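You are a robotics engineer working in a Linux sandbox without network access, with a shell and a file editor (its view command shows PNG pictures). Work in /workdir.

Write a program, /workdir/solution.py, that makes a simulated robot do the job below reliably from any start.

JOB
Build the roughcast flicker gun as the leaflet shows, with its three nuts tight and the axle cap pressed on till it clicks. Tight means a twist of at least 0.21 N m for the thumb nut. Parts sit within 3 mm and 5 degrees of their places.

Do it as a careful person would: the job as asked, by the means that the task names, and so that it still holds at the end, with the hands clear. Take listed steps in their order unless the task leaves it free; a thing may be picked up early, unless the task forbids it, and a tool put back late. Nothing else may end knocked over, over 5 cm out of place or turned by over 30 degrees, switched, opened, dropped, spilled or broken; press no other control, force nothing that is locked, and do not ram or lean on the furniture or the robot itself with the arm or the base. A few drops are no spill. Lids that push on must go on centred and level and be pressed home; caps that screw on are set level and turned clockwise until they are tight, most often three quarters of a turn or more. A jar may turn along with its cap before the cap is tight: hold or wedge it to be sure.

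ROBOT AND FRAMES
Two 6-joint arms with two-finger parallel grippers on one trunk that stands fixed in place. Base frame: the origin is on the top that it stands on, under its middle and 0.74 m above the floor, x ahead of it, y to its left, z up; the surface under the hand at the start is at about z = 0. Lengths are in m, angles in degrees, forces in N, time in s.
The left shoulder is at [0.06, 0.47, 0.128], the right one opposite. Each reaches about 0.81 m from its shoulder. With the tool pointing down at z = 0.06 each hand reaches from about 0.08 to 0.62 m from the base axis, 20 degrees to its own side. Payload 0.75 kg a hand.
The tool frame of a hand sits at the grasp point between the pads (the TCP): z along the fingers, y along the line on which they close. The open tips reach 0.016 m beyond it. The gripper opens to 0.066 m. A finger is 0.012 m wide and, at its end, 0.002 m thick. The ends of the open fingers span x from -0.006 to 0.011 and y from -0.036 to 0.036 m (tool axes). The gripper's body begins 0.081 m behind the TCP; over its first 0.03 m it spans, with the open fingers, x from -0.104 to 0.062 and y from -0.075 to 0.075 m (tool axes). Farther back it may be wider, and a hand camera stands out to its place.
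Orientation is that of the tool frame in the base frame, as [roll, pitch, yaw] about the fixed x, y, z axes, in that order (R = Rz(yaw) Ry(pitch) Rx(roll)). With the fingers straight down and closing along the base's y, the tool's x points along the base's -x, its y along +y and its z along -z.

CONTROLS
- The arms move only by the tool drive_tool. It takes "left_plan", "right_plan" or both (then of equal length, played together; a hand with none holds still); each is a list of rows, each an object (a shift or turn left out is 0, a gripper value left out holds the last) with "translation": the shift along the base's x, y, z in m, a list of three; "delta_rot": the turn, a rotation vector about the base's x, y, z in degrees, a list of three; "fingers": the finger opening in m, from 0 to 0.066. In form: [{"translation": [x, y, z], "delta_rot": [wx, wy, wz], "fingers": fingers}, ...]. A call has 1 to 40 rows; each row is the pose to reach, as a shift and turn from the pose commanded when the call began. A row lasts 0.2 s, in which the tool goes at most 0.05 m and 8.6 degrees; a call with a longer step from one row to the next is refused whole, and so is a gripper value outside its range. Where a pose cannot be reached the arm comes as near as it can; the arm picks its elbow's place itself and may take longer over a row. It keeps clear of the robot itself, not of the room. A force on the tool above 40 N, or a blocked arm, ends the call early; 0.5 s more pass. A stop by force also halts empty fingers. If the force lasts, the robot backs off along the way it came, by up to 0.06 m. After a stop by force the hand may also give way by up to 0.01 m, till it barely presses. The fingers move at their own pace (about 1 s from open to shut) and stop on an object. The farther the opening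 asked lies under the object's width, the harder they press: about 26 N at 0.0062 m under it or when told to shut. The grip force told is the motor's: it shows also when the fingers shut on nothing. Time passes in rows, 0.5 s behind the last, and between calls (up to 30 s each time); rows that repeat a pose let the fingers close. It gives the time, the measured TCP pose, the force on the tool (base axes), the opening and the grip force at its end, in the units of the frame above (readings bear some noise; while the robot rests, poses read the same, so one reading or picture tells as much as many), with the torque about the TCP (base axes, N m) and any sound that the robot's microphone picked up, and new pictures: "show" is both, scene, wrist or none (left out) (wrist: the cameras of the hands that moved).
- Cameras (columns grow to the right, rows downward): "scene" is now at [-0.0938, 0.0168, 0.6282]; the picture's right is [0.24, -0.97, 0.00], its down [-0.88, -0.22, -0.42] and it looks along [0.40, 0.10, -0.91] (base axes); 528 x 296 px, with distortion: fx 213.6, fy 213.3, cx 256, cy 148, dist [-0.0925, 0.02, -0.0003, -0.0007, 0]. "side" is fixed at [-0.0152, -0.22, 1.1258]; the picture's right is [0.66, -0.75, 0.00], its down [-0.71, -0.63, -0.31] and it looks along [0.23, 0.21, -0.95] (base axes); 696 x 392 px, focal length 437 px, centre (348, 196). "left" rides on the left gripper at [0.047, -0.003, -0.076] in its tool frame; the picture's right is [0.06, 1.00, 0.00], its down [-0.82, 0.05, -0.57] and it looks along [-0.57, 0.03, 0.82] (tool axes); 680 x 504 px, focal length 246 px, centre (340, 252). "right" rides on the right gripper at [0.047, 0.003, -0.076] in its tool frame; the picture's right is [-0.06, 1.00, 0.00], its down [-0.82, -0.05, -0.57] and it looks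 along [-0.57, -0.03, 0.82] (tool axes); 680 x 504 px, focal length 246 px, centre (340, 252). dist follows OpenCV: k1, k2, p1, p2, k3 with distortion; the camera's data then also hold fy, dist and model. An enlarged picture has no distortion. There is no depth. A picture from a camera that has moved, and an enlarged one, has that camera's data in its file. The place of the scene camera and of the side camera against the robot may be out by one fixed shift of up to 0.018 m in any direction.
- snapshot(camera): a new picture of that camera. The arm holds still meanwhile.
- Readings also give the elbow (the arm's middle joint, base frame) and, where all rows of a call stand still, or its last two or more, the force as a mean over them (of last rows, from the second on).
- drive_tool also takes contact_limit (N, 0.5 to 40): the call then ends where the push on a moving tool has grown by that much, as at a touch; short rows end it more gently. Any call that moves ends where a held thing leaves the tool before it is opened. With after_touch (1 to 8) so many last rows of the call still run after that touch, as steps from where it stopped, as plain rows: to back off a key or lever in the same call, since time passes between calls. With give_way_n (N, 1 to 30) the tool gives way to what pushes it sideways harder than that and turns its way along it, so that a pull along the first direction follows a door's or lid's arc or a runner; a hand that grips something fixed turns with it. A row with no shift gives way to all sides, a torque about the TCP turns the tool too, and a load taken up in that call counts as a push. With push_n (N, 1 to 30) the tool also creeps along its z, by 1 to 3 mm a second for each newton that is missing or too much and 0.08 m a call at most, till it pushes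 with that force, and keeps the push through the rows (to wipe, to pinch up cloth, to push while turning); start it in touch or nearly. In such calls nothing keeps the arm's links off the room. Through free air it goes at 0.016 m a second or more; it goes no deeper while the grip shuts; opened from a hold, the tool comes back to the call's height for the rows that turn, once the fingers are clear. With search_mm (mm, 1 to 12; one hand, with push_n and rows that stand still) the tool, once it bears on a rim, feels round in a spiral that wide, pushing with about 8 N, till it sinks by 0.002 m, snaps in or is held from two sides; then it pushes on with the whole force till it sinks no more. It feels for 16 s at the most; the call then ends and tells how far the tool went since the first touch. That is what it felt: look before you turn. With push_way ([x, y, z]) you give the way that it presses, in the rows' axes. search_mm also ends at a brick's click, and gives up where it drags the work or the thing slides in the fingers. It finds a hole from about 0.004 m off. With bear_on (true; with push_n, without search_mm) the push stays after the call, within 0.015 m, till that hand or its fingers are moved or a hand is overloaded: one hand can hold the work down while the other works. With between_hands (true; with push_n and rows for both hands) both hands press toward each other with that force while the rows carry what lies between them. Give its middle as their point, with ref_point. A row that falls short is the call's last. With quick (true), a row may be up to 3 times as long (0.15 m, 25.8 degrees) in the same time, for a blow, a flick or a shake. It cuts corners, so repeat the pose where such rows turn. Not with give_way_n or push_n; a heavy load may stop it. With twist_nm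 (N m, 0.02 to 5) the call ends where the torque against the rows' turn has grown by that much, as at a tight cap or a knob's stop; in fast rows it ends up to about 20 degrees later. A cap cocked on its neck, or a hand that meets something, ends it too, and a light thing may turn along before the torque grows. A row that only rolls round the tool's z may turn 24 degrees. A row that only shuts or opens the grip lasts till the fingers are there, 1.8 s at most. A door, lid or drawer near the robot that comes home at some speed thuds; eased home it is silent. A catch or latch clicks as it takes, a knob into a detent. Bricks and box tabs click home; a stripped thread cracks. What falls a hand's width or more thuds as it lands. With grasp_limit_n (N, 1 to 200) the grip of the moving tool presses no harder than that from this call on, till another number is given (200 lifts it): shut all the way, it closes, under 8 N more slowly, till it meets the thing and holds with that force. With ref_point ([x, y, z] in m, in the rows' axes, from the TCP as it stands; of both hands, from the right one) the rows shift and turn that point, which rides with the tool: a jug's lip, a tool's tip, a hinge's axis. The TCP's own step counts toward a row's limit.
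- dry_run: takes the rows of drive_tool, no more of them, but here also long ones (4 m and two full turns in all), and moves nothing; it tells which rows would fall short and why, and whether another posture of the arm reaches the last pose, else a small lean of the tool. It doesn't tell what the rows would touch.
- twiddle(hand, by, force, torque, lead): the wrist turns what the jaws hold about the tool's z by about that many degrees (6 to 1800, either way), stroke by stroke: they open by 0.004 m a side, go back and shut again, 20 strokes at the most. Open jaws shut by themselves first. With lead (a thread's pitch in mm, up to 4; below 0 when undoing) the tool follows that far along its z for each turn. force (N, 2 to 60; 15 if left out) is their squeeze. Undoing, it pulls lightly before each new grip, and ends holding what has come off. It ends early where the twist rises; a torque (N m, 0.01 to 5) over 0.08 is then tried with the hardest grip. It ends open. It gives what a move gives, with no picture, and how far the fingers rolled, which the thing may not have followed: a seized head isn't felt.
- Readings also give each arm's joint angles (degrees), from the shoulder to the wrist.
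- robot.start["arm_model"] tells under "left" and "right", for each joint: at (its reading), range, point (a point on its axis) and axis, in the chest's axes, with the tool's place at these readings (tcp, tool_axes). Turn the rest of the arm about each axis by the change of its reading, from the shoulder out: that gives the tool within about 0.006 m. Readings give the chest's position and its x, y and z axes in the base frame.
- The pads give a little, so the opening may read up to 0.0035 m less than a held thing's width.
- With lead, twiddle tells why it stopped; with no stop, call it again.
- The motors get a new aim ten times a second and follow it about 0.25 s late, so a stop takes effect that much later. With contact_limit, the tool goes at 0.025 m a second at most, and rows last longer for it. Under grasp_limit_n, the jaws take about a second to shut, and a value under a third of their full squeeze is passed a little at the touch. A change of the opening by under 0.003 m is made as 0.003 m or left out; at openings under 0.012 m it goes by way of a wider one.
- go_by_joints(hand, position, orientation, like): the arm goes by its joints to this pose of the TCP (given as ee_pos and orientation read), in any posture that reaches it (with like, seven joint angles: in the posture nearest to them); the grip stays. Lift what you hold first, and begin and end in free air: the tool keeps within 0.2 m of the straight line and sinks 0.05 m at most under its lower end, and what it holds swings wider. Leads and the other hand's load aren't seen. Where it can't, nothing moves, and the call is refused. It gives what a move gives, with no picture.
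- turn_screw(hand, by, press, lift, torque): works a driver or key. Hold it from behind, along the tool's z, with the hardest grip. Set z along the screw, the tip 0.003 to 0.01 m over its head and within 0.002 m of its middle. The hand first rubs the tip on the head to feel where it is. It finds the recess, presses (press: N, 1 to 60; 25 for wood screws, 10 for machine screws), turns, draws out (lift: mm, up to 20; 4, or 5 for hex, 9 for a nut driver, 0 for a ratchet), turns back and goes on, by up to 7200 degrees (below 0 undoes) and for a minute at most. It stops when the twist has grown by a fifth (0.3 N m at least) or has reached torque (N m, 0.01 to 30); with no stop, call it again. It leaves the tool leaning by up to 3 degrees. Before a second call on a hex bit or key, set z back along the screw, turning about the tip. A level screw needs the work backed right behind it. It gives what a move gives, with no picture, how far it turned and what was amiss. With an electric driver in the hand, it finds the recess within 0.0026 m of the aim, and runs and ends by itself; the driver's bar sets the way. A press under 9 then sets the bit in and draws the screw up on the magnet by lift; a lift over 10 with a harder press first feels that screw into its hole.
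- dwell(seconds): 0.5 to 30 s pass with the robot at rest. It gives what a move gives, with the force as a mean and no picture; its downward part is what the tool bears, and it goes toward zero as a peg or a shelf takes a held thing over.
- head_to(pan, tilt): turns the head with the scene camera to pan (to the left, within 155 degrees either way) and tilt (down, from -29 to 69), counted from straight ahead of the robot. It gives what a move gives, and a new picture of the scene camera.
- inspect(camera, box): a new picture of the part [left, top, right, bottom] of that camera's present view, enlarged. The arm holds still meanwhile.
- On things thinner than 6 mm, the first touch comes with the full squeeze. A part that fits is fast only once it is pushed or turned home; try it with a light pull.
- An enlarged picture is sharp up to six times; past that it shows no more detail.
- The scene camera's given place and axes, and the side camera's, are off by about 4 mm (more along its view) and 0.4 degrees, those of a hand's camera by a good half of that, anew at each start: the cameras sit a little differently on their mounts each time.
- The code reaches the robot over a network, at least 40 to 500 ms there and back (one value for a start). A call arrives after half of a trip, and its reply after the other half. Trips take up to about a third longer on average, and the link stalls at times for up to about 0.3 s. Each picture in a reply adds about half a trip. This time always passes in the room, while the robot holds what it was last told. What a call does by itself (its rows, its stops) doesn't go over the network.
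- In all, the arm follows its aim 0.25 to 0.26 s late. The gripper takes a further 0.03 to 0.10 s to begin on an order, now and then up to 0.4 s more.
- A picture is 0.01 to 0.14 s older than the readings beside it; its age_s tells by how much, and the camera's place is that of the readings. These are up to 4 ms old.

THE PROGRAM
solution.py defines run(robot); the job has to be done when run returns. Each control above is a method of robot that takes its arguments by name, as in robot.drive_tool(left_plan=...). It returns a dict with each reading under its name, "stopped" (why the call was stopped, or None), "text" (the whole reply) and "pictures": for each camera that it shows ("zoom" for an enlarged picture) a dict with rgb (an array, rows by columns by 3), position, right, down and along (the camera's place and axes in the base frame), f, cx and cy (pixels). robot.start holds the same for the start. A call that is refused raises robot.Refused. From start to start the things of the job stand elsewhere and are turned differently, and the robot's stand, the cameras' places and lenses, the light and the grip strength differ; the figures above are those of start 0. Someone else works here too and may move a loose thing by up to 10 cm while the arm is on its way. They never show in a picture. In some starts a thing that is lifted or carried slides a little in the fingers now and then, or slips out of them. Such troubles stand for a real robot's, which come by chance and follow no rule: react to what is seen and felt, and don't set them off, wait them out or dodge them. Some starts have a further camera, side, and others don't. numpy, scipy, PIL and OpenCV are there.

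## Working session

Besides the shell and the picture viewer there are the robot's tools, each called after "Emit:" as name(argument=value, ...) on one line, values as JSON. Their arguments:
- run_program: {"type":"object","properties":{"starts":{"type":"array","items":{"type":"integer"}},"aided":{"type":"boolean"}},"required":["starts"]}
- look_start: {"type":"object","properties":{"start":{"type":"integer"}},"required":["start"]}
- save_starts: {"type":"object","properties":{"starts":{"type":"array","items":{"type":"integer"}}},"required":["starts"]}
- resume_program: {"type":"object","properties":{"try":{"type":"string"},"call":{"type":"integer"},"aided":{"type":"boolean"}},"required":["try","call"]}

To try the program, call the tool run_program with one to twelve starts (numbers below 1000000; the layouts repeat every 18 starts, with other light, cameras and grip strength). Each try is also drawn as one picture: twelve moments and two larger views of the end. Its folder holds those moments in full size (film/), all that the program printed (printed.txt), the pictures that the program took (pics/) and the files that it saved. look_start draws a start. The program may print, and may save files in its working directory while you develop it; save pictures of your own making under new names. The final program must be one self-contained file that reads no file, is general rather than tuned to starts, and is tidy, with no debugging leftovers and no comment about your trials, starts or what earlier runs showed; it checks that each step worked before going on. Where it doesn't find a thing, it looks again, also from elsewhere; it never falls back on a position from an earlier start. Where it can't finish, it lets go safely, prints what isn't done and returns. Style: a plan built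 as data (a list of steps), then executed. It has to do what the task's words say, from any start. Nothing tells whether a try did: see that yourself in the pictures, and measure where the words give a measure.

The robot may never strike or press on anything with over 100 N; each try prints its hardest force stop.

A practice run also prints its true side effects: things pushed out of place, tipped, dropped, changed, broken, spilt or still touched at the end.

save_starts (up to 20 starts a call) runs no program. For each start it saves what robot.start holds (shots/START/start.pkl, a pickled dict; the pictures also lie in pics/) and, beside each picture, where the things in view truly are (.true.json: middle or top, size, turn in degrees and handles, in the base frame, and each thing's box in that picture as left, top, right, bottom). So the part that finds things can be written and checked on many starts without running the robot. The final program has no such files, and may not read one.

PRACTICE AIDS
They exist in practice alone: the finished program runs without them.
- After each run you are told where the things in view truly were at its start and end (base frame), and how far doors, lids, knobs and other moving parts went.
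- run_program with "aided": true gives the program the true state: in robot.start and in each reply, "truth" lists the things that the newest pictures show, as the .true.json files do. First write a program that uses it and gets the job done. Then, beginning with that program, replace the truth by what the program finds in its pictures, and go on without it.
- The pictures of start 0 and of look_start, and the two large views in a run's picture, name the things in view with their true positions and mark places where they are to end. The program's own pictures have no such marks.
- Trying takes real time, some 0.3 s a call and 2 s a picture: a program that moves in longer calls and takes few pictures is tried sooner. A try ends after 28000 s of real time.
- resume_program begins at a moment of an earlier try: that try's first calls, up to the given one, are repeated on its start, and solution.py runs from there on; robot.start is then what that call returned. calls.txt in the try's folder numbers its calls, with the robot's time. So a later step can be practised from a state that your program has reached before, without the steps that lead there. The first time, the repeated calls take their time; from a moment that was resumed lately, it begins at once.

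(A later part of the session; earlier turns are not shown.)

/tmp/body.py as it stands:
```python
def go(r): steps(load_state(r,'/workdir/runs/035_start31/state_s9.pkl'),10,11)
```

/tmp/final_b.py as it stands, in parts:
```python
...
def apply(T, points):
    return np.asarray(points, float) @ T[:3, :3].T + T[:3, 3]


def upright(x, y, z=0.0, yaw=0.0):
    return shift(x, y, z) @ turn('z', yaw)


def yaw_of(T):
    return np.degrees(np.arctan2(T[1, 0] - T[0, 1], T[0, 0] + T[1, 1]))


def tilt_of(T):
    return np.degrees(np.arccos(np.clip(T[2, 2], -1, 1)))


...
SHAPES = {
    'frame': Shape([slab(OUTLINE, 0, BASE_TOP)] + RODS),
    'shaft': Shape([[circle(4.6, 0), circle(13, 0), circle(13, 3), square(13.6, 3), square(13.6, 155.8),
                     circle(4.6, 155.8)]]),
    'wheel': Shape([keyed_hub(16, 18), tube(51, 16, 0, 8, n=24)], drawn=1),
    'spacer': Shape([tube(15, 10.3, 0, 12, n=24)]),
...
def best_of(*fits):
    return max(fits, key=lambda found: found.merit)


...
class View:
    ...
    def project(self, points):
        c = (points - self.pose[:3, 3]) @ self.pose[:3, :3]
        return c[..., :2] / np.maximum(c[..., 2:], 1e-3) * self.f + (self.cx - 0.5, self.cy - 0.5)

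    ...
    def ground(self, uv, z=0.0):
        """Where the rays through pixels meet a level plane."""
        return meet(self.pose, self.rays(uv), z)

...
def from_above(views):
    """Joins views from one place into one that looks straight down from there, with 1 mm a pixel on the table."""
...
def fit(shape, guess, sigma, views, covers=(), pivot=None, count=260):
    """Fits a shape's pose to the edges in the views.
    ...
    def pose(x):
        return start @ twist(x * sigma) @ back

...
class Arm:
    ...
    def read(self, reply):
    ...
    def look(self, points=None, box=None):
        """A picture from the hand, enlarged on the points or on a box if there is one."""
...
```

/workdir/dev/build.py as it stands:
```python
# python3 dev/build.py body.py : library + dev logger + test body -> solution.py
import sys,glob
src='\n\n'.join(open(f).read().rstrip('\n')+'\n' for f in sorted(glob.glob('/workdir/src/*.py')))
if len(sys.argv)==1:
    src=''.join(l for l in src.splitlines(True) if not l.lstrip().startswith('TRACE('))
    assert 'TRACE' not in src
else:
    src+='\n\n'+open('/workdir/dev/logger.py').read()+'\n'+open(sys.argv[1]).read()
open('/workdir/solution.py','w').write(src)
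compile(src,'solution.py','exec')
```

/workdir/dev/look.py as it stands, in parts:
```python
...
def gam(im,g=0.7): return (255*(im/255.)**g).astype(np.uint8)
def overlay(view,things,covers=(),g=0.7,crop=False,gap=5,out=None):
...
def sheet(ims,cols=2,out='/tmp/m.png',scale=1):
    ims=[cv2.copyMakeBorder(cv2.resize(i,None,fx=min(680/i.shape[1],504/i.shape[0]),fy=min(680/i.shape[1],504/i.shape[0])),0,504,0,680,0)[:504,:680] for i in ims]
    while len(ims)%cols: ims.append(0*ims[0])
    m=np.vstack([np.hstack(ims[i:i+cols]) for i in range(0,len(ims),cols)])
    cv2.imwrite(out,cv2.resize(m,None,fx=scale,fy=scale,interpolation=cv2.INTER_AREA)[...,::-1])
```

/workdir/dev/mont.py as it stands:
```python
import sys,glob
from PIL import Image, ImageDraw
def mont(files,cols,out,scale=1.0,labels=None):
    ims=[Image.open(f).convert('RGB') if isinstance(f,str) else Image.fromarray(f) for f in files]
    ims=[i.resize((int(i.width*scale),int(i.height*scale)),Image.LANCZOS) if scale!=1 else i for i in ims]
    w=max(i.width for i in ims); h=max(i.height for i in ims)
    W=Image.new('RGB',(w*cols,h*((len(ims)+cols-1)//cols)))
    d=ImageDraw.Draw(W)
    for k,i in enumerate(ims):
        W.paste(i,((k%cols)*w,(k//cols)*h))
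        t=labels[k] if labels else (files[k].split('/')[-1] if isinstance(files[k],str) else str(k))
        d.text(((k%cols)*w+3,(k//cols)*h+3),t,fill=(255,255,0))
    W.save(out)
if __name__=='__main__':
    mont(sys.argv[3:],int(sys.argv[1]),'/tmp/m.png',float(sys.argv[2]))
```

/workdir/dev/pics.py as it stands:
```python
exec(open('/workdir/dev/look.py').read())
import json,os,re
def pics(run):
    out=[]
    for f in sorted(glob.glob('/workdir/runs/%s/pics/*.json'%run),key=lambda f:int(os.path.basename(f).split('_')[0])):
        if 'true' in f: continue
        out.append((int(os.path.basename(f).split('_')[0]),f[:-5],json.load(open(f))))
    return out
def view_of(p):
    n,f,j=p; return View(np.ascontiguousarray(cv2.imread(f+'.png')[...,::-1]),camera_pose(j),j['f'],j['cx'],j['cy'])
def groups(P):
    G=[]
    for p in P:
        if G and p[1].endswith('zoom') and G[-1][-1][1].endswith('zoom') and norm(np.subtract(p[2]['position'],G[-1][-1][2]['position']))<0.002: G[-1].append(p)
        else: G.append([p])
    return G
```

View /tmp/m.png

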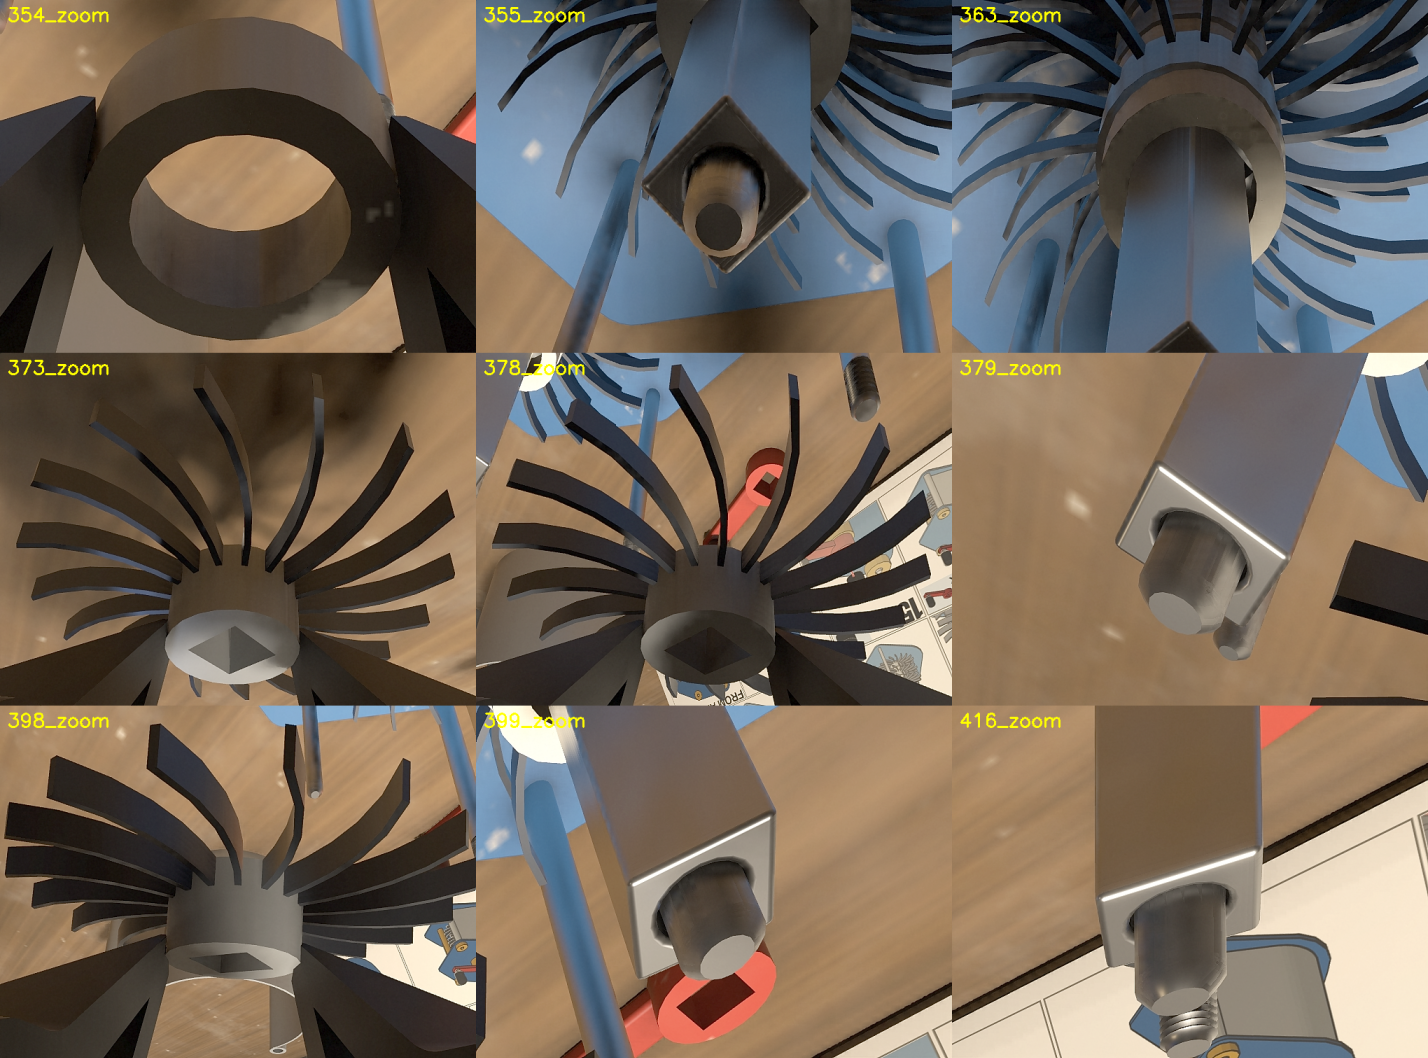

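```bash
cd /workdir; sed -n 340,362p runs/048_start102/calls.txt | awk '{printf "%s:%s:%s ", $1,$2,substr($4,1,3)}'; cat > solution.py <<'E'
def run(robot):
    r=robot.start
    print([r.get('left_'+k) for k in ('ee_pos','orientation','width','contact_force','joint angles')],r.get('stopped'))
    r=robot.snapshot(camera='left'); robot.inspect(camera='left',box=[240,100,440,260]); r2=robot.inspect(camera='scene',box=[215,90,295,150])
    for x in r2['truth']+r['truth']:
        if x['centre'][2]>0.12 or 'shaft' in x['name']: print(x)
E
```

```text
340:529.0:ins 341:529.4:ins 342:531.1:dri 343:532.4:dri 344:533.6:dri 345:535.7:dri 346:536.7:dri 347:538.0:dri 348:539.2:dri 349:541.4:dri 350:542.3:dri 351:543.6:dri 352:544.8:dri 353:547.0:dri 354:547.9:dri 355:548.9:dri 356:548.9:ins 357:550.6:dri 358:550.6:sna 359:550.8:ins 360:551.1:ins 361:553.0:dri 362:554.3:dri 
```

Emit:
resume_program(try="048_start102", call=345, aided=true)

```text
start 102: the program ran to its end; ended at 536 s after 3 calls; force stops 0; side effects: fg comb3 is still touched; picture: runs/049_start102/film.png
truly, at the start (base frame, m): flicker gun frame middle [0.319, 0.144, 0.085], turned -97.0 degrees; square shaft middle [0.315, 0.56, 0.092], turned -90.0 degrees; spring comb wheel middle [0.265, 0.32, 0.009], turned -90.0 degrees; nylon spacer middle [0.463, -0.229, 0.006], turned -23.0 degrees; spring comb wheel middle [0.248, 0.457, 0.009], turned -90.0 degrees; nylon spacer middle [0.29, -0.251, 0.006], turned -108.0 degrees; spring comb wheel middle [0.249, -0.047, 0.009], turned -86.0 degrees; nylon spacer middle [0.215, -0.28, 0.006], turned 101.0 degrees; spring comb wheel middle [0.191, -0.181, 0.009], turned -108.0 degrees; flicker bar middle [0.38, 0.56, 0.07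], turned -90.0 degrees; wooden carrying handle middle [0.236, 0.559, 0.056], turned 120.0 degrees; curved hood middle [0.42, -0.105, 0.056], turned -84.0 degrees; upper side plate middle [0.426, 0.374, 0.013], turned -93.0 degrees; crank middle [0.473, 0.092, 0.025], turned -80.0 degrees; thumb nut middle [0.122, 0.089, 0.007], turned 20.0 degrees; thumb nut middle [0.148, -0.037, 0.007], turned 73.0 degrees
truly, at the end (base frame, m): flicker gun frame middle [0.32, 0.144, 0.085], turned -97.0 degrees; square shaft middle [0.315, 0.14, 0.082], turned 170.0 degrees; spring comb wheel middle [0.315, 0.14, 0.016], turned -100.0 degrees; nylon spacer middle [0.315, 0.14, 0.031], turned 1.0 degrees; spring comb wheel middle [0.315, 0.14, 0.076], turned -99.0 degrees; nylon spacer middle [0.316, 0.14, 0.091], turned -114.0 degrees; spring comb wheel middle [0.315, 0.14, 0.046], turned -99.0 degrees; nylon spacer middle [0.315, 0.14, 0.061], turned 140.0 degrees; spring comb wheel middle [0.318, 0.137, 0.166], turned -114.0 degrees; flicker bar middle [0.38, 0.56, 0.07], turned -90.0 degrees; wooden carrying handle middle [0.236, 0.559, 0.056], turned 120.0 degrees; curved hood middle [0.42, -0.105, 0.056], turned -84.0 degrees; upper side plate middle [0.426, 0.374, 0.013], turned -93.0 degrees; crank middle [0.473, 0.092, 0.025], turned -80.0 degrees; thumb nut middle [0.122, 0.089, 0.007], turned 20.0 degrees; thumb nut middle [0.148, -0.037, 0.007], turned 73.0 degrees
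[[0.3196, 0.1427, 0.1869], [-179.3, 30.0, 129.3], 0.03, [-3.5, 1.0, 7.2], [51.4, -6.2, 0.0, 110.2, 0.4, 46.0, 0.3]] None
{'name': 'square shaft', 'centre': [0.315, 0.14, 0.082], 'size': [0.026, 0.026, 0.156], 'yaw': 170.0, 'tilt': 0, 'foot_top_z': [0.004, 0.16]}
{'name': 'spring comb wheel', 'centre': [0.318, 0.137, 0.166], 'size': [0.1, 0.1, 0.018], 'yaw': -114.0, 'tilt': 17, 'foot_top_z': [0.137, 0.194]}
{'name': 'square shaft', 'centre': [0.315, 0.14, 0.082], 'size': [0.026, 0.026, 0.156], 'yaw': 170.0, 'tilt': 0, 'foot_top_z': [0.004, 0.16]}
{'name': 'spring comb wheel', 'centre': [0.318, 0.137, 0.166], 'size': [0.1, 0.1, 0.018], 'yaw': -114.0, 'tilt': 17, 'foot_top_z': [0.137, 0.194]}
```

```bash
cd /workdir; cp /tmp/final_b.py solution.py; cat runs/049_start102/printed.txt; python3 - <<'E'
exec(open('/workdir/dev/look.py').read())
fs=sorted(glob.glob('/workdir/runs/049_start102/pics/*.png'))[-3:]
sheet([gam(cv2.imread(f)[...,::-1]) for f in fs],3,scale=0.8)
E
```

```text
[[0.3196, 0.1427, 0.1869], [-179.3, 30.0, 129.3], 0.03, [-3.5, 1.0, 7.2], [51.4, -6.2, 0.0, 110.2, 0.4, 46.0, 0.3]] None
{'name': 'square shaft', 'centre': [0.315, 0.14, 0.082], 'size': [0.026, 0.026, 0.156], 'yaw': 170.0, 'tilt': 0, 'foot_top_z': [0.004, 0.16]}
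{'name': 'spring comb wheel', 'centre': [0.318, 0.137, 0.166], 'size': [0.1, 0.1, 0.018], 'yaw': -114.0, 'tilt': 17, 'foot_top_z': [0.137, 0.194]}
{'name': 'square shaft', 'centre': [0.315, 0.14, 0.082], 'size': [0.026, 0.026, 0.156], 'yaw': 170.0, 'tilt': 0, 'foot_top_z': [0.004, 0.16]}
{'name': 'spring comb wheel', 'centre': [0.318, 0.137, 0.166], 'size': [0.1, 0.1, 0.018], 'yaw': -114.0, 'tilt': 17, 'foot_top_z': [0.137, 0.194]}
```

View /tmp/m.png

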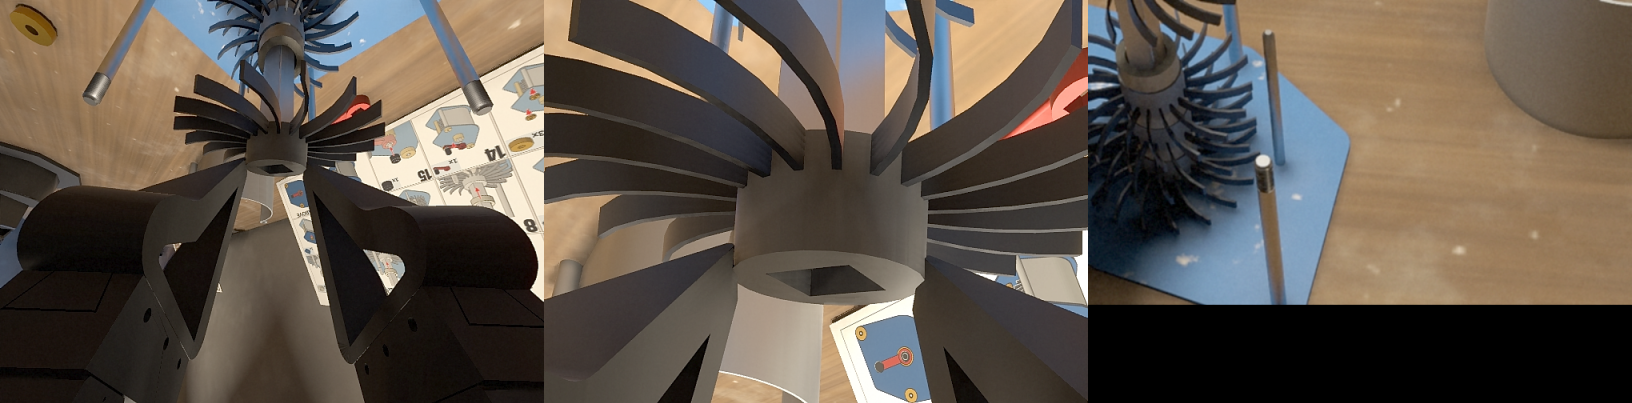

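```bash
cd /workdir; cat > solution.py <<'E'
def run(robot):
    r=robot.start
    print([r.get('left_'+k) for k in ('ee_pos','orientation','width','contact_force','joint angles')],r.get('stopped'))
    r=robot.snapshot(camera='left')
    for x in r['truth']:
        if x['centre'][2]>0.12 or 'shaft' in x['name']: print(x)
E
```

```text
(no output)
```

Emit:
resume_program(try="048_start102", call=343, aided=true)

```text
start 102: the program ran to its end; ended at 533 s after 1 calls; force stops 0; side effects: fg comb3 is still touched; picture: runs/050_start102/film.png
truly, at the start (base frame, m): flicker gun frame middle [0.319, 0.144, 0.085], turned -97.0 degrees; square shaft middle [0.315, 0.56, 0.092], turned -90.0 degrees; spring comb wheel middle [0.265, 0.32, 0.009], turned -90.0 degrees; nylon spacer middle [0.463, -0.229, 0.006], turned -23.0 degrees; spring comb wheel middle [0.248, 0.457, 0.009], turned -90.0 degrees; nylon spacer middle [0.29, -0.251, 0.006], turned -108.0 degrees; spring comb wheel middle [0.249, -0.047, 0.009], turned -86.0 degrees; nylon spacer middle [0.215, -0.28, 0.006], turned 101.0 degrees; spring comb wheel middle [0.191, -0.181, 0.009], turned -108.0 degrees; flicker bar middle [0.38, 0.56, 0.07], turned -90.0 degrees; wooden carrying handle middle [0.236, 0.559, 0.056], turned 120.0 degrees; curved hood middle [0.42, -0.105, 0.056], turned -84.0 degrees; upper side plate middle [0.426, 0.374, 0.013], turned -93.0 degrees; crank middle [0.473, 0.092, 0.025], turned -80.0 degrees; thumb nut middle [0.122, 0.089, 0.007], turned 20.0 degrees; thumb nut middle [0.148, -0.037, 0.007], turned 73.0 degrees
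truly, at the end (base frame, m): flicker gun frame middle [0.319, 0.144, 0.085], turned -97.0 degrees; square shaft middle [0.315, 0.14, 0.082], turned 172.0 degrees; spring comb wheel middle [0.315, 0.14, 0.016], turned -98.0 degrees; nylon spacer middle [0.315, 0.14, 0.031], turned 3.0 degrees; spring comb wheel middle [0.315, 0.14, 0.076], turned -97.0 degrees; nylon spacer middle [0.316, 0.14, 0.091], turned -112.0 degrees; spring comb wheel middle [0.315, 0.14, 0.046], turned -98.0 degrees; nylon spacer middle [0.315, 0.14, 0.061], turned 142.0 degrees; spring comb wheel middle [0.318, 0.137, 0.171], turned -113.0 degrees; flicker bar middle [0.38, 0.56, 0.07], turned -90.0 degrees; wooden carrying handle middle [0.236, 0.559, 0.056], turned 120.0 degrees; curved hood middle [0.42, -0.105, 0.056], turned -84.0 degrees; upper side plate middle [0.426, 0.374, 0.013], turned -93.0 degrees; crank middle [0.473, 0.092, 0.025], turned -80.0 degrees; thumb nut middle [0.122, 0.089, 0.007], turned 20.0 degrees; thumb nut middle [0.148, -0.037, 0.007], turned 73.0 degrees
[[0.318, 0.1443, 0.1925], [-179.9, 28.9, 128.4], 0.0299, [-0.6, -1.2, 1.4], [51.6, -6.3, 0.0, 108.9, 0.1, 48.5, -0.1]] None
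{'name': 'square shaft', 'centre': [0.315, 0.14, 0.082], 'size': [0.026, 0.026, 0.156], 'yaw': 172.0, 'tilt': 0, 'foot_top_z': [0.004, 0.16]}
{'name': 'spring comb wheel', 'centre': [0.318, 0.137, 0.171], 'size': [0.1, 0.1, 0.018], 'yaw': -113.0, 'tilt': 0, 'foot_top_z': [0.162, 0.18]}
```

```bash
cd /workdir; cp /tmp/final_b.py solution.py; cat > /tmp/a10.py <<'E'
exec(open('/workdir/dev/pics.py').read())
P={n:(n,f,j) for n,f,j in pics('048_start102')}
# wheel in hand and shaft tip, from the pictures of the first attempt (uncalibrated but from one pose)
w,z1,z2=[view_of(P[k]) for k in (377,378,379)]
res=[]
for yaw in range(0,90,10):
    c=z1.ground(np.array([[330,440.]]),211)[0]
    f=fit(SHAPES['wheel'],upright(c[0],c[1],193,yaw),(5,5,5,4,4,5),[w,z1]); res.append(f)
for f in sorted(res,key=lambda f:-f.merit)[:4]: print('wheel',f.merit,f.pose[:3,3],yaw_of(f.pose),tilt_of(f.pose),f.spread)
fw=best_of(*res)
res=[]
for yaw in range(0,90,10):
    c=z2.ground(np.array([[320,290.]]),160)[0]
    f=fit(SHAPES['shaft'],upright(c[0],c[1],4,yaw),(4,4,5,2,2,5),[w,z2],pivot=(0,0,156)); res.append(f)
for f in sorted(res,key=lambda f:-f.merit)[:4]: print('shaft',f.merit,apply(f.pose,(0,0,156)),yaw_of(f.pose),tilt_of(f.pose),f.spread)
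sheet([overlay(z1,[(SHAPES['wheel'],fw.pose)]),overlay(z2,[(SHAPES['shaft'],best_of(*res).pose)])])
E
python3 /tmp/a10.py
```

```text
wheel 1.4214087697656204 [380.43 179.54 188.26] -6.111537372899988 2.340359686074041 [0.19 0.21 0.19 0.25 0.25 0.7 ]
wheel 1.3878093409443162 [380.28 179.72 188.4 ] 82.45024521348259 2.472639788608678 [0.14 0.25 0.19 0.25 0.26 0.86]
wheel 1.0521906980688487 [380.48 179.5  188.21] 20.613018567969476 2.360342185113767 [0.12 0.26 0.19 0.25 0.28 1.87]
wheel 1.0470935924297666 [380.34 179.66 188.34] 58.40517969510468 2.482422169255675 [0.11 0.27 0.19 0.25 0.29 1.56]
shaft 0.9808653014714339 [320.13 139.9  153.66] 82.54647132883397 3.1666826970627633 [0.24 0.17 0.33 0.19 0.38 0.27]
shaft 0.9799693797822616 [320.17 143.61 158.15] -6.175710740740108 1.969211581001162 [0.03 0.22 0.29 0.67 0.1  0.28]
shaft 0.8044410983952874 [320.21 141.05 155.8 ] 80.34002338659549 2.369773803685715 [0.33 0.17 0.41 0.19 0.52 0.35]
shaft 0.669206027480745 [320.08 140.42 156.79] 81.0699761514329 1.6014333838428618 [0.5  0.04 0.64 0.12 0.9  0.22]
```

View /tmp/m.png

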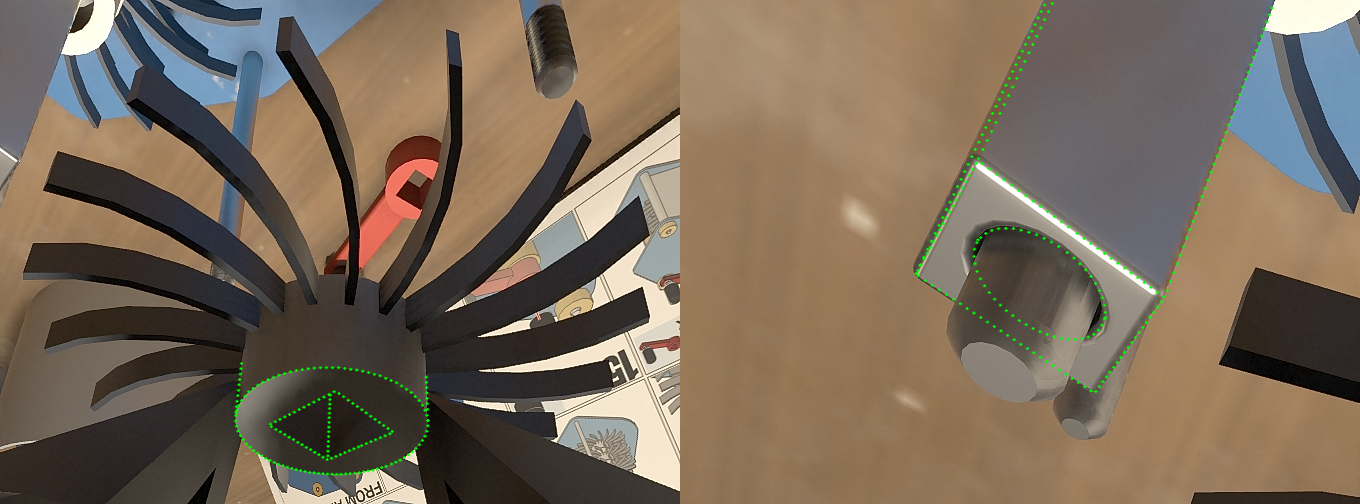

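```bash
cd /workdir; echo "def go(r): steps(Job(r),0,14)" > /tmp/body.py; python3 dev/build.py /tmp/body.py; cat > /tmp/a11.py <<'E'
exec(open('/workdir/dev/pics.py').read())
G=groups(pics('048_start105')); ims=[]
big=[g for g in G if len(g)>=16]; print([g[0][0] for g in big])
for g in big[1:3]:
    v=from_above([view_of(p) for p in g[1:]]); u=v.project(np.array([[459,8,13.]]))[0].astype(int); ims.append(gam(v.rgb[u[1]-110:u[1]+110,u[0]-150:u[0]+150]))
k=0
for g in G:
    if len(g)==4 and g[0][0]>800 and k<2:
        v=from_above([view_of(p) for p in g])
        if norm(v.pose[:2,3]-(500,8))<200:
            u=v.project(np.array([[459,8,13.]]))[0].astype(int); ims.append(gam(v.rgb[u[1]-110:u[1]+110,u[0]-150:u[0]+150])); k+=1; print(g[0][0])
sheet(ims,2,scale=0.7)
E
python3 /tmp/a11.py
```

```text
[9, 103, 134, 199, 916, 1002, 1105, 1207, 1310, 1412, 1514, 1616, 1719, 1821, 1923, 2025, 2127, 2229, 2330, 2432]
936
1039
```

View /tmp/m.png

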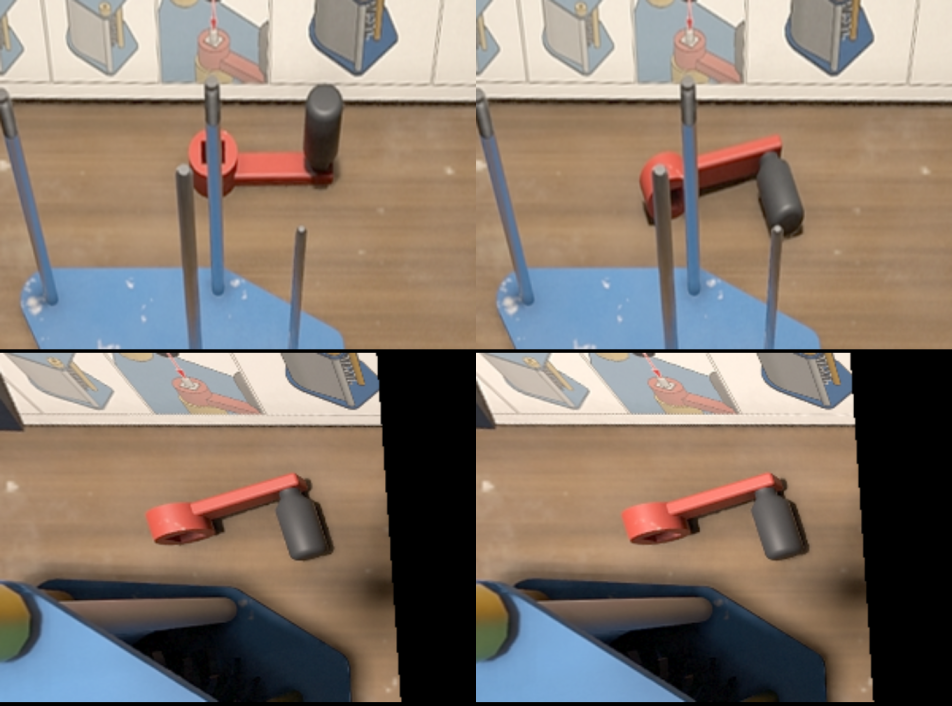

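Emit:
run_program(starts=[102], aided=true)

```text
start 102: the program ran to its end; ended at 537 s after 324 calls; force stops 0; side effects: none; picture: runs/051_start102/film.png
truly, at the start (base frame, m): flicker gun frame middle [0.319, 0.144, 0.085], turned -97.0 degrees; square shaft middle [0.315, 0.56, 0.092], turned -90.0 degrees; spring comb wheel middle [0.265, 0.32, 0.009], turned -90.0 degrees; nylon spacer middle [0.463, -0.229, 0.006], turned -23.0 degrees; spring comb wheel middle [0.248, 0.457, 0.009], turned -90.0 degrees; nylon spacer middle [0.29, -0.251, 0.006], turned -108.0 degrees; spring comb wheel middle [0.249, -0.047, 0.009], turned -86.0 degrees; nylon spacer middle [0.215, -0.28, 0.006], turned 101.0 degrees; spring comb wheel middle [0.191, -0.181, 0.009], turned -108.0 degrees; flicker bar middle [0.38, 0.56, 0.07], turned -90.0 degrees; wooden carrying handle middle [0.236, 0.559, 0.056], turned 120.0 degrees; curved hood middle [0.42, -0.105, 0.056], turned -84.0 degrees; upper side plate middle [0.426, 0.374, 0.013], turned -93.0 degrees; crank middle [0.473, 0.092, 0.025], turned -80.0 degrees; thumb nut middle [0.122, 0.089, 0.007], turned 20.0 degrees; thumb nut middle [0.148, -0.037, 0.007], turned 73.0 degrees
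truly, at the end (base frame, m): flicker gun frame middle [0.32, 0.144, 0.085], turned -97.0 degrees; square shaft middle [0.315, 0.14, 0.082], turned 173.0 degrees; spring comb wheel middle [0.315, 0.14, 0.016], turned -95.0 degrees; nylon spacer middle [0.315, 0.14, 0.031], turned 9.0 degrees; spring comb wheel middle [0.315, 0.14, 0.076], turned -97.0 degrees; nylon spacer middle [0.316, 0.14, 0.091], turned -112.0 degrees; spring comb wheel middle [0.315, 0.14, 0.046], turned -97.0 degrees; nylon spacer middle [0.315, 0.14, 0.061], turned 128.0 degrees; spring comb wheel middle [0.316, 0.14, 0.106], turned -97.0 degrees; flicker bar middle [0.38, 0.56, 0.07], turned -90.0 degrees; wooden carrying handle middle [0.236, 0.559, 0.056], turned 120.0 degrees; curved hood middle [0.42, -0.105, 0.056], turned -84.0 degrees; upper side plate middle [0.426, 0.374, 0.013], turned -93.0 degrees; crank middle [0.473, 0.092, 0.025], turned -80.0 degrees; thumb nut middle [0.122, 0.089, 0.007], turned 20.0 degrees; thumb nut middle [0.148, -0.037, 0.007], turned 73.0 degrees
DONE
wall 371 cpu 152 calls 324
```

```bash
cd /workdir && wc -l src/* && cat src/a_geometry.py src/b_parts.py
```

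```text
   205 src/a_geometry.py
    62 src/b_parts.py
   278 src/c_vision.py
   261 src/d_arm.py
   113 src/e_rig.py
   210 src/f_survey.py
    74 src/g_space.py
   202 src/h_grips.py
   250 src/i_worker.py
   383 src/j_job.py
  2038 total
"""Builds the roughcast flicker gun. Lengths are in mm and angles in degrees; poses are 4x4 matrices."""
import contextlib
import functools
import itertools
from collections import namedtuple

import cv2
import numpy as np
from numpy.linalg import inv, norm
from scipy.optimize import least_squares
from scipy.spatial import ConvexHull, cKDTree
from scipy.spatial.transform import Rotation

cv2.setNumThreads(1)


class Trouble(Exception):
    """A step did not come out as it should."""


class Lost(Trouble):
    """A part is no longer in the hand."""


class Moved(Trouble):
    """A part is seen to lie otherwise than was thought."""


# ---------------------------------------------------------------- geometry

def shift(x=0.0, y=0.0, z=0.0):
    T = np.eye(4)
    T[:3, 3] = x, y, z
    return T


def turn(axis, angle):
    i, j = {'x': (1, 2), 'y': (2, 0), 'z': (0, 1)}[axis]
    T = np.eye(4)
    T[i, i] = T[j, j] = np.cos(np.radians(angle))
    T[j, i] = np.sin(np.radians(angle))
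    T[i, j] = -T[j, i]
    return T


def twist(v):
    """The pose for a shift v[:3] and a rotation vector v[3:]."""
    T = shift(*v[:3])
    T[:3, :3] = cv2.Rodrigues(np.radians(np.array(v[3:], float)))[0]
    return T


def untwist(T):
    return np.r_[T[:3, 3], Rotation.from_matrix(T[:3, :3]).as_rotvec(degrees=True)]


def apply(T, points):
    return np.asarray(points, float) @ T[:3, :3].T + T[:3, 3]


def upright(x, y, z=0.0, yaw=0.0):
    return shift(x, y, z) @ turn('z', yaw)


def yaw_of(T):
    return np.degrees(np.arctan2(T[1, 0] - T[0, 1], T[0, 0] + T[1, 1]))


def tilt_of(T):
    return np.degrees(np.arccos(np.clip(T[2, 2], -1, 1)))


def wrap(angle, period=360):
    return (angle + period / 2) % period - period / 2


def unit(v):
    return v / np.maximum(norm(v, axis=-1, keepdims=True), 1e-9)


def polar(radius, angle):
    a = np.radians(angle)
    return np.stack([radius * np.cos(a), radius * np.sin(a)], -1)


def level(points, z):
    points = np.asarray(points, float)
    return np.c_[points, np.full(len(points), z)]


def circle(radius, z, at=(0, 0), n=32):
    return level(polar(radius, np.arange(n) * 360 / n) + at, z)


def square(width, z):
    ring = circle(1, 0)[:, :2]
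    return level(ring / abs(ring).max(1, keepdims=True) * width / 2, z)


def lathe(profile, at=(0, 0), n=32):
    return [circle(r, z, at, n) for r, z in profile]


def tube(outer, inner, z0, z1, at=(0, 0), n=32):
    return lathe([(inner, z0), (outer, z0), (outer, z1), (inner, z1)], at, n)


def slab(outline, z0, z1):
    middle = np.tile(np.mean(outline, 0), (len(outline), 1))
    return [level(middle, z0), level(outline, z0), level(outline, z1), level(middle, z1)]


def box(x0, x1, y0, y1, z0, z1):
    return slab([(x0, y0), (x1, y0), (x1, y1), (x0, y1)], z0, z1)


def strip(path, thickness, z0, z1):
    """An upright wall along a path."""
    path = np.asarray(path, float)
    side = unit(np.gradient(path, axis=0))[:, ::-1] * (thickness / 2, -thickness / 2)
    middle, outline = np.r_[path, path[::-1]], np.r_[path + side, (path - side)[::-1]]
    return [level(middle, z0), level(outline, z0), level(outline, z1), level(middle, z1)]


class Shape:
    """A body made of lofts (closed rows of rings). Only the first `drawn` lofts give edges to look for."""

    def __init__(self, lofts, drawn=None, gap=3.0):
        quads, ends, sides = [], [], []
        for k, rings in enumerate(lofts):
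            a = np.array(rings, float)
            b, d = np.roll(a, -1, 1), np.roll(a, -1, 0)
            q = np.stack([a, b, np.roll(b, -1, 0), d], 2)
            n = unit(np.cross(q[:, :, 2] - q[:, :, 0], q[:, :, 3] - q[:, :, 1]))
            quads.append(q.reshape(-1, 4, 3))
            if drawn is None or k < drawn:
                for axis, other in ((0, b), (1, d)):
                    ends.append(np.stack([a, other], 2).reshape(-1, 2, 3))
                    sides.append(np.stack([n, np.roll(n, 1, axis)], 2).reshape(-1, 2, 3))
        count = sum(map(len, quads[:drawn]))
        quads, ends, sides = map(np.concatenate, (quads, ends, sides))
        area = np.cross(quads[:, 2] - quads[:, 0], quads[:, 3] - quads[:, 1])
        real = norm(area, axis=1) > 1e-6
        self.quads, self.normals = quads[real], unit(area[real])
        bend = (sides[:, 0] * sides[:, 1]).sum(1)
        real = (norm(ends[:, 1] - ends[:, 0], axis=1) > 1e-3) & (norm(sides, axis=2).min(1) > 0.5) & (bend < 0.99999)
        self.ends, self.sides, self.sharp = ends[real], sides[real], bend[real] < 0.8
        corners = self.quads.reshape(-1, 3)
        self.low, self.high = corners.min(0), corners.max(0)
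        self.middle = (self.low + self.high) / 2
        self.radius = norm(corners - self.middle, axis=1).max()
        self.hull = corners[ConvexHull(corners).vertices]
        size = norm(area, axis=1) * (np.arange(len(area)) < count)
        faces = quads[np.searchsorted(np.cumsum(size), (np.arange(40) + 0.5) / 40 * size.sum())]
        self.dots = (faces * np.random.default_rng(0).dirichlet((3, 3, 3, 3), 40)[..., None]).sum(1)
        self.gap, self._skin = gap, None

    @property
    def skin(self):
        """Points spread over the surface."""
        if self._skin is None:
            points, gap = [], self.gap
            for a, b, c, d in self.quads:
                u = np.linspace(0, 1, 2 + int(max(norm(b - a), norm(c - d)) / gap * 1.5))[:, None, None]
                v = np.linspace(0, 1, 2 + int(max(norm(d - a), norm(c - b)) / gap * 1.5))[None, :, None]
                points.append(((a + (b - a) * u) * (1 - v) + (d + (c - d) * u) * v).reshape(-1, 3))
            points = np.concatenate(points)
            self._skin = points[np.unique(np.round(points / gap), axis=0, return_index=True)[1]]
        return self._skin

    def bottom(self, T):
        return apply(T, self.hull)[:, 2].min()

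    def hides(self, eye, points, slack=0.6):
        """Which points lie behind the body, seen from the eye (both in the body's frame)."""
        rays = points - eye
        reach = norm(rays, axis=1)
        rays = rays / reach[:, None]
        along = rays @ (self.middle - eye)
        near = (norm(self.middle - eye) ** 2 - along ** 2 < self.radius ** 2) & (along - self.radius < reach)
        hidden = np.zeros(len(points), bool)
        if near.any():
            q = self.quads - eye
            depth = (q[:, 0] * self.normals).sum(1)
            front = depth < 0
            q, d = q[front], rays[near].astype(np.float32)
            planes = (self.normals[front] / depth[front, None]).astype(np.float32)
            hit = (d * (reach[near, None] - slack).astype(np.float32)) @ planes.T > 1
            for k in range(4):
                hit &= d @ unit(np.cross(q[:, k], q[:, (k + 1) % 4])).T.astype(np.float32) <= 0
            hidden[near] = hit.any(1)
        return hidden

    def contour(self, eye, spacing):
        """Points and directions along the edges and outlines that face the eye (in the body's frame)."""
        facing = ((eye - self.ends[:, :1]) * self.sides).sum(2) > 0
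        ends = self.ends[(facing.any(1) & self.sharp) | (facing[:, 0] != facing[:, 1])]
        span = ends[:, 1] - ends[:, 0]
        seen = norm(np.cross(span, unit(ends.mean(1) - eye)), axis=1) + 1e-9
        total = np.cumsum(seen)
        s = np.arange(spacing / 2, total.max(initial=0), spacing)
        k = np.searchsorted(total, s)
        points = ends[k, 1] - span[k] * ((total[k] - s) / seen[k])[:, None]
        keep = ~self.hides(eye, points)
        return points[keep], unit(span[k][keep])
# ---------------------------------------------------------------- the kit and the hand

ROD_A, ROD_B, ROD_C, PIN_D = (-85.2, 75.0), (19.0, 71.1), (80.1, -73.6), (59.0, 12.1)
BASE_TOP, PIN_TOP, THREAD_END, ROD_TOP, SHAFT_TOP, AXLE_TOP = 4.0, 115.2, 117.0, 137.2, 160.0, 169.0
PITCH = 1.25
OUTLINE = np.concatenate([polar(r, np.arange(a, b + 1, 15)) + at for at, r, a, b in (
    (ROD_A, 19.9, 90, 195), ((0, 0), 76, 210, 255), (ROD_C, 13.8, 270, 360),
    ((81.8, 30), 12.1, 0, 60), (ROD_B, 13.8, 60, 90))])
HOOD_WALL = np.r_[polar(66.1, np.linspace(75, 270, 27)), [(40, -66.1), (80, -66.1)]]


def rod(at, radius, top, tip, taper, foot=BASE_TOP):
    return lathe([(0, foot), (radius, foot), (radius, top - taper), (tip, top), (0, top)], at, 16)


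def keyed_hub(radius, height):
    return [square(14.8, 0), circle(radius, 0), circle(radius, height), square(14.8, height)]


def taper(*sections):
    """A loft through rectangles (x0, x1, y0, y1, z), z rising."""
    rings = [level([(x0, y0), (x1, y0), (x1, y1), (x0, y1)], z) for x0, x1, y0, y1, z in sections]
    return [np.tile(rings[0].mean(0), (4, 1))] + rings + [np.tile(rings[-1].mean(0), (4, 1))]


RODS = [rod((0, 0), 4, AXLE_TOP, 2.55, 2.2), rod(PIN_D, 3, PIN_TOP, 1.58, 4.6)] + [
    rod(at, 4, ROD_TOP, 3.05, 1.8) for at in (ROD_A, ROD_B, ROD_C)]
SHAPES = {
    'frame': Shape([slab(OUTLINE, 0, BASE_TOP)] + RODS),
    'shaft': Shape([[circle(4.6, 0), circle(13, 0), circle(13, 3), square(13.6, 3), square(13.6, 155.8),
                     circle(4.6, 155.8)]]),
    'wheel': Shape([keyed_hub(16, 18), tube(51, 16, 0, 8, n=24)], drawn=1),
    'spacer': Shape([tube(15, 10.3, 0, 12, n=24)]),
    'handle': Shape([lathe([(4.55, 0), (12, 0), (14.7, 28), (15.6, 56.3), (14.7, 84.6), (12, 112.6), (4.55, 112.6)],
                           n=24)]),
    'bar': Shape([tube(6.8, 3.4, 0, 111, n=24)]),
    'hood': Shape([strip(HOOD_WALL, 1.8, 0, 113)] + [tube(7.5, 4.7, 0, 113, at, 16) for at in (ROD_B, ROD_C)]),
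    'plate': Shape([slab(OUTLINE, 0, 4), tube(18, 10.7, 4, 26, n=24)] + [
        lathe([(4.8, 0), (5.3, 0), (5.3, 4.01), (4.8, 4.02)], at, 16) for at in (ROD_A, ROD_B, ROD_C)]),
    'nut': Shape([lathe([(4.45, 0), (8, 0), (8, 4), (14, 4), (14, 14), (4.45, 14)], n=12)]),
    'rod': Shape([rod((0, 0), 4, ROD_TOP, 3.05, 1.8, 121)]),
    'axle': Shape([rod((0, 0), 4, AXLE_TOP, 2.55, 2.2, SHAFT_TOP)]),
    'crank': Shape([keyed_hub(15.05, 16), box(13, 73, -7.85, 7.85, 0, 7.4),
                    lathe([(0, 7.4), (6, 7.4), (6, 13.8), (10.9, 18.8), (10.9, 46), (9.4, 50), (0, 50)], (65.6, 0), 20)]),
    'cap': Shape([lathe([(0, 12), (4, 12), (4, 0), (10, 0), (10, 13), (6, 15), (0, 16)], n=24)]),
    'rack': Shape([box(-27.5, 27.5, -100, 100, 0, 14)] + [lathe([(0, 14), (3, 14), (3, 44), (0, 44)], (0, y), 8)
                                                       for y in (-65, 0, 65)], drawn=1),
    'leaflet': Shape([taper((0, 8, -212, 212, 0), (149, 157, -212, 212, 257))], gap=8),
    'post': Shape([lathe([(0, 0), (52, 0), (52, 62), (34, 70), (34, 110), (0, 120)], n=16),
                   taper((-24, 24, -24, 24, 110), (-150, -100, -24, 24, 500))], gap=8),
}

FINGER = (-28, 33, 7, 28, -55), (-22.5, 19.5, 5.9, 23, -40), (-1.6, 8.1, 0, 2, 16)
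FINGER_FOOT = -24, 24, -4, 30, -81, -55
FINGERS = (Shape([taper(*FINGER), box(*FINGER_FOOT)], drawn=1),
           Shape([taper(*[(x0, x1, -y1, -y0, z) for x0, x1, y0, y1, z in FINGER]),
                  box(*FINGER_FOOT[:2], -FINGER_FOOT[3], -FINGER_FOOT[2], *FINGER_FOOT[4:])], drawn=1))
PALM = Shape([box(-27, 27, -78, 78, -112, -79), box(24, 65, -15, 15, -98, -68), box(-35, 35, -39, 39, -215, -112),
              taper((-78, -24, -33, 33, -143), (-115, -24, -33, 33, -110), (-107, -82, -33, 33, -80))], gap=7)
THROAT = Shape([box(-18, 18, -18, 18, -72, -70)], gap=4)
LIMB = Shape([box(-38, 38, -38, 38, -30, 330)])
STAND = Shape([lathe([(0, 0), (112, 0), (112, 22), (75, 70), (75, 190), (0, 190)], n=12)])
```

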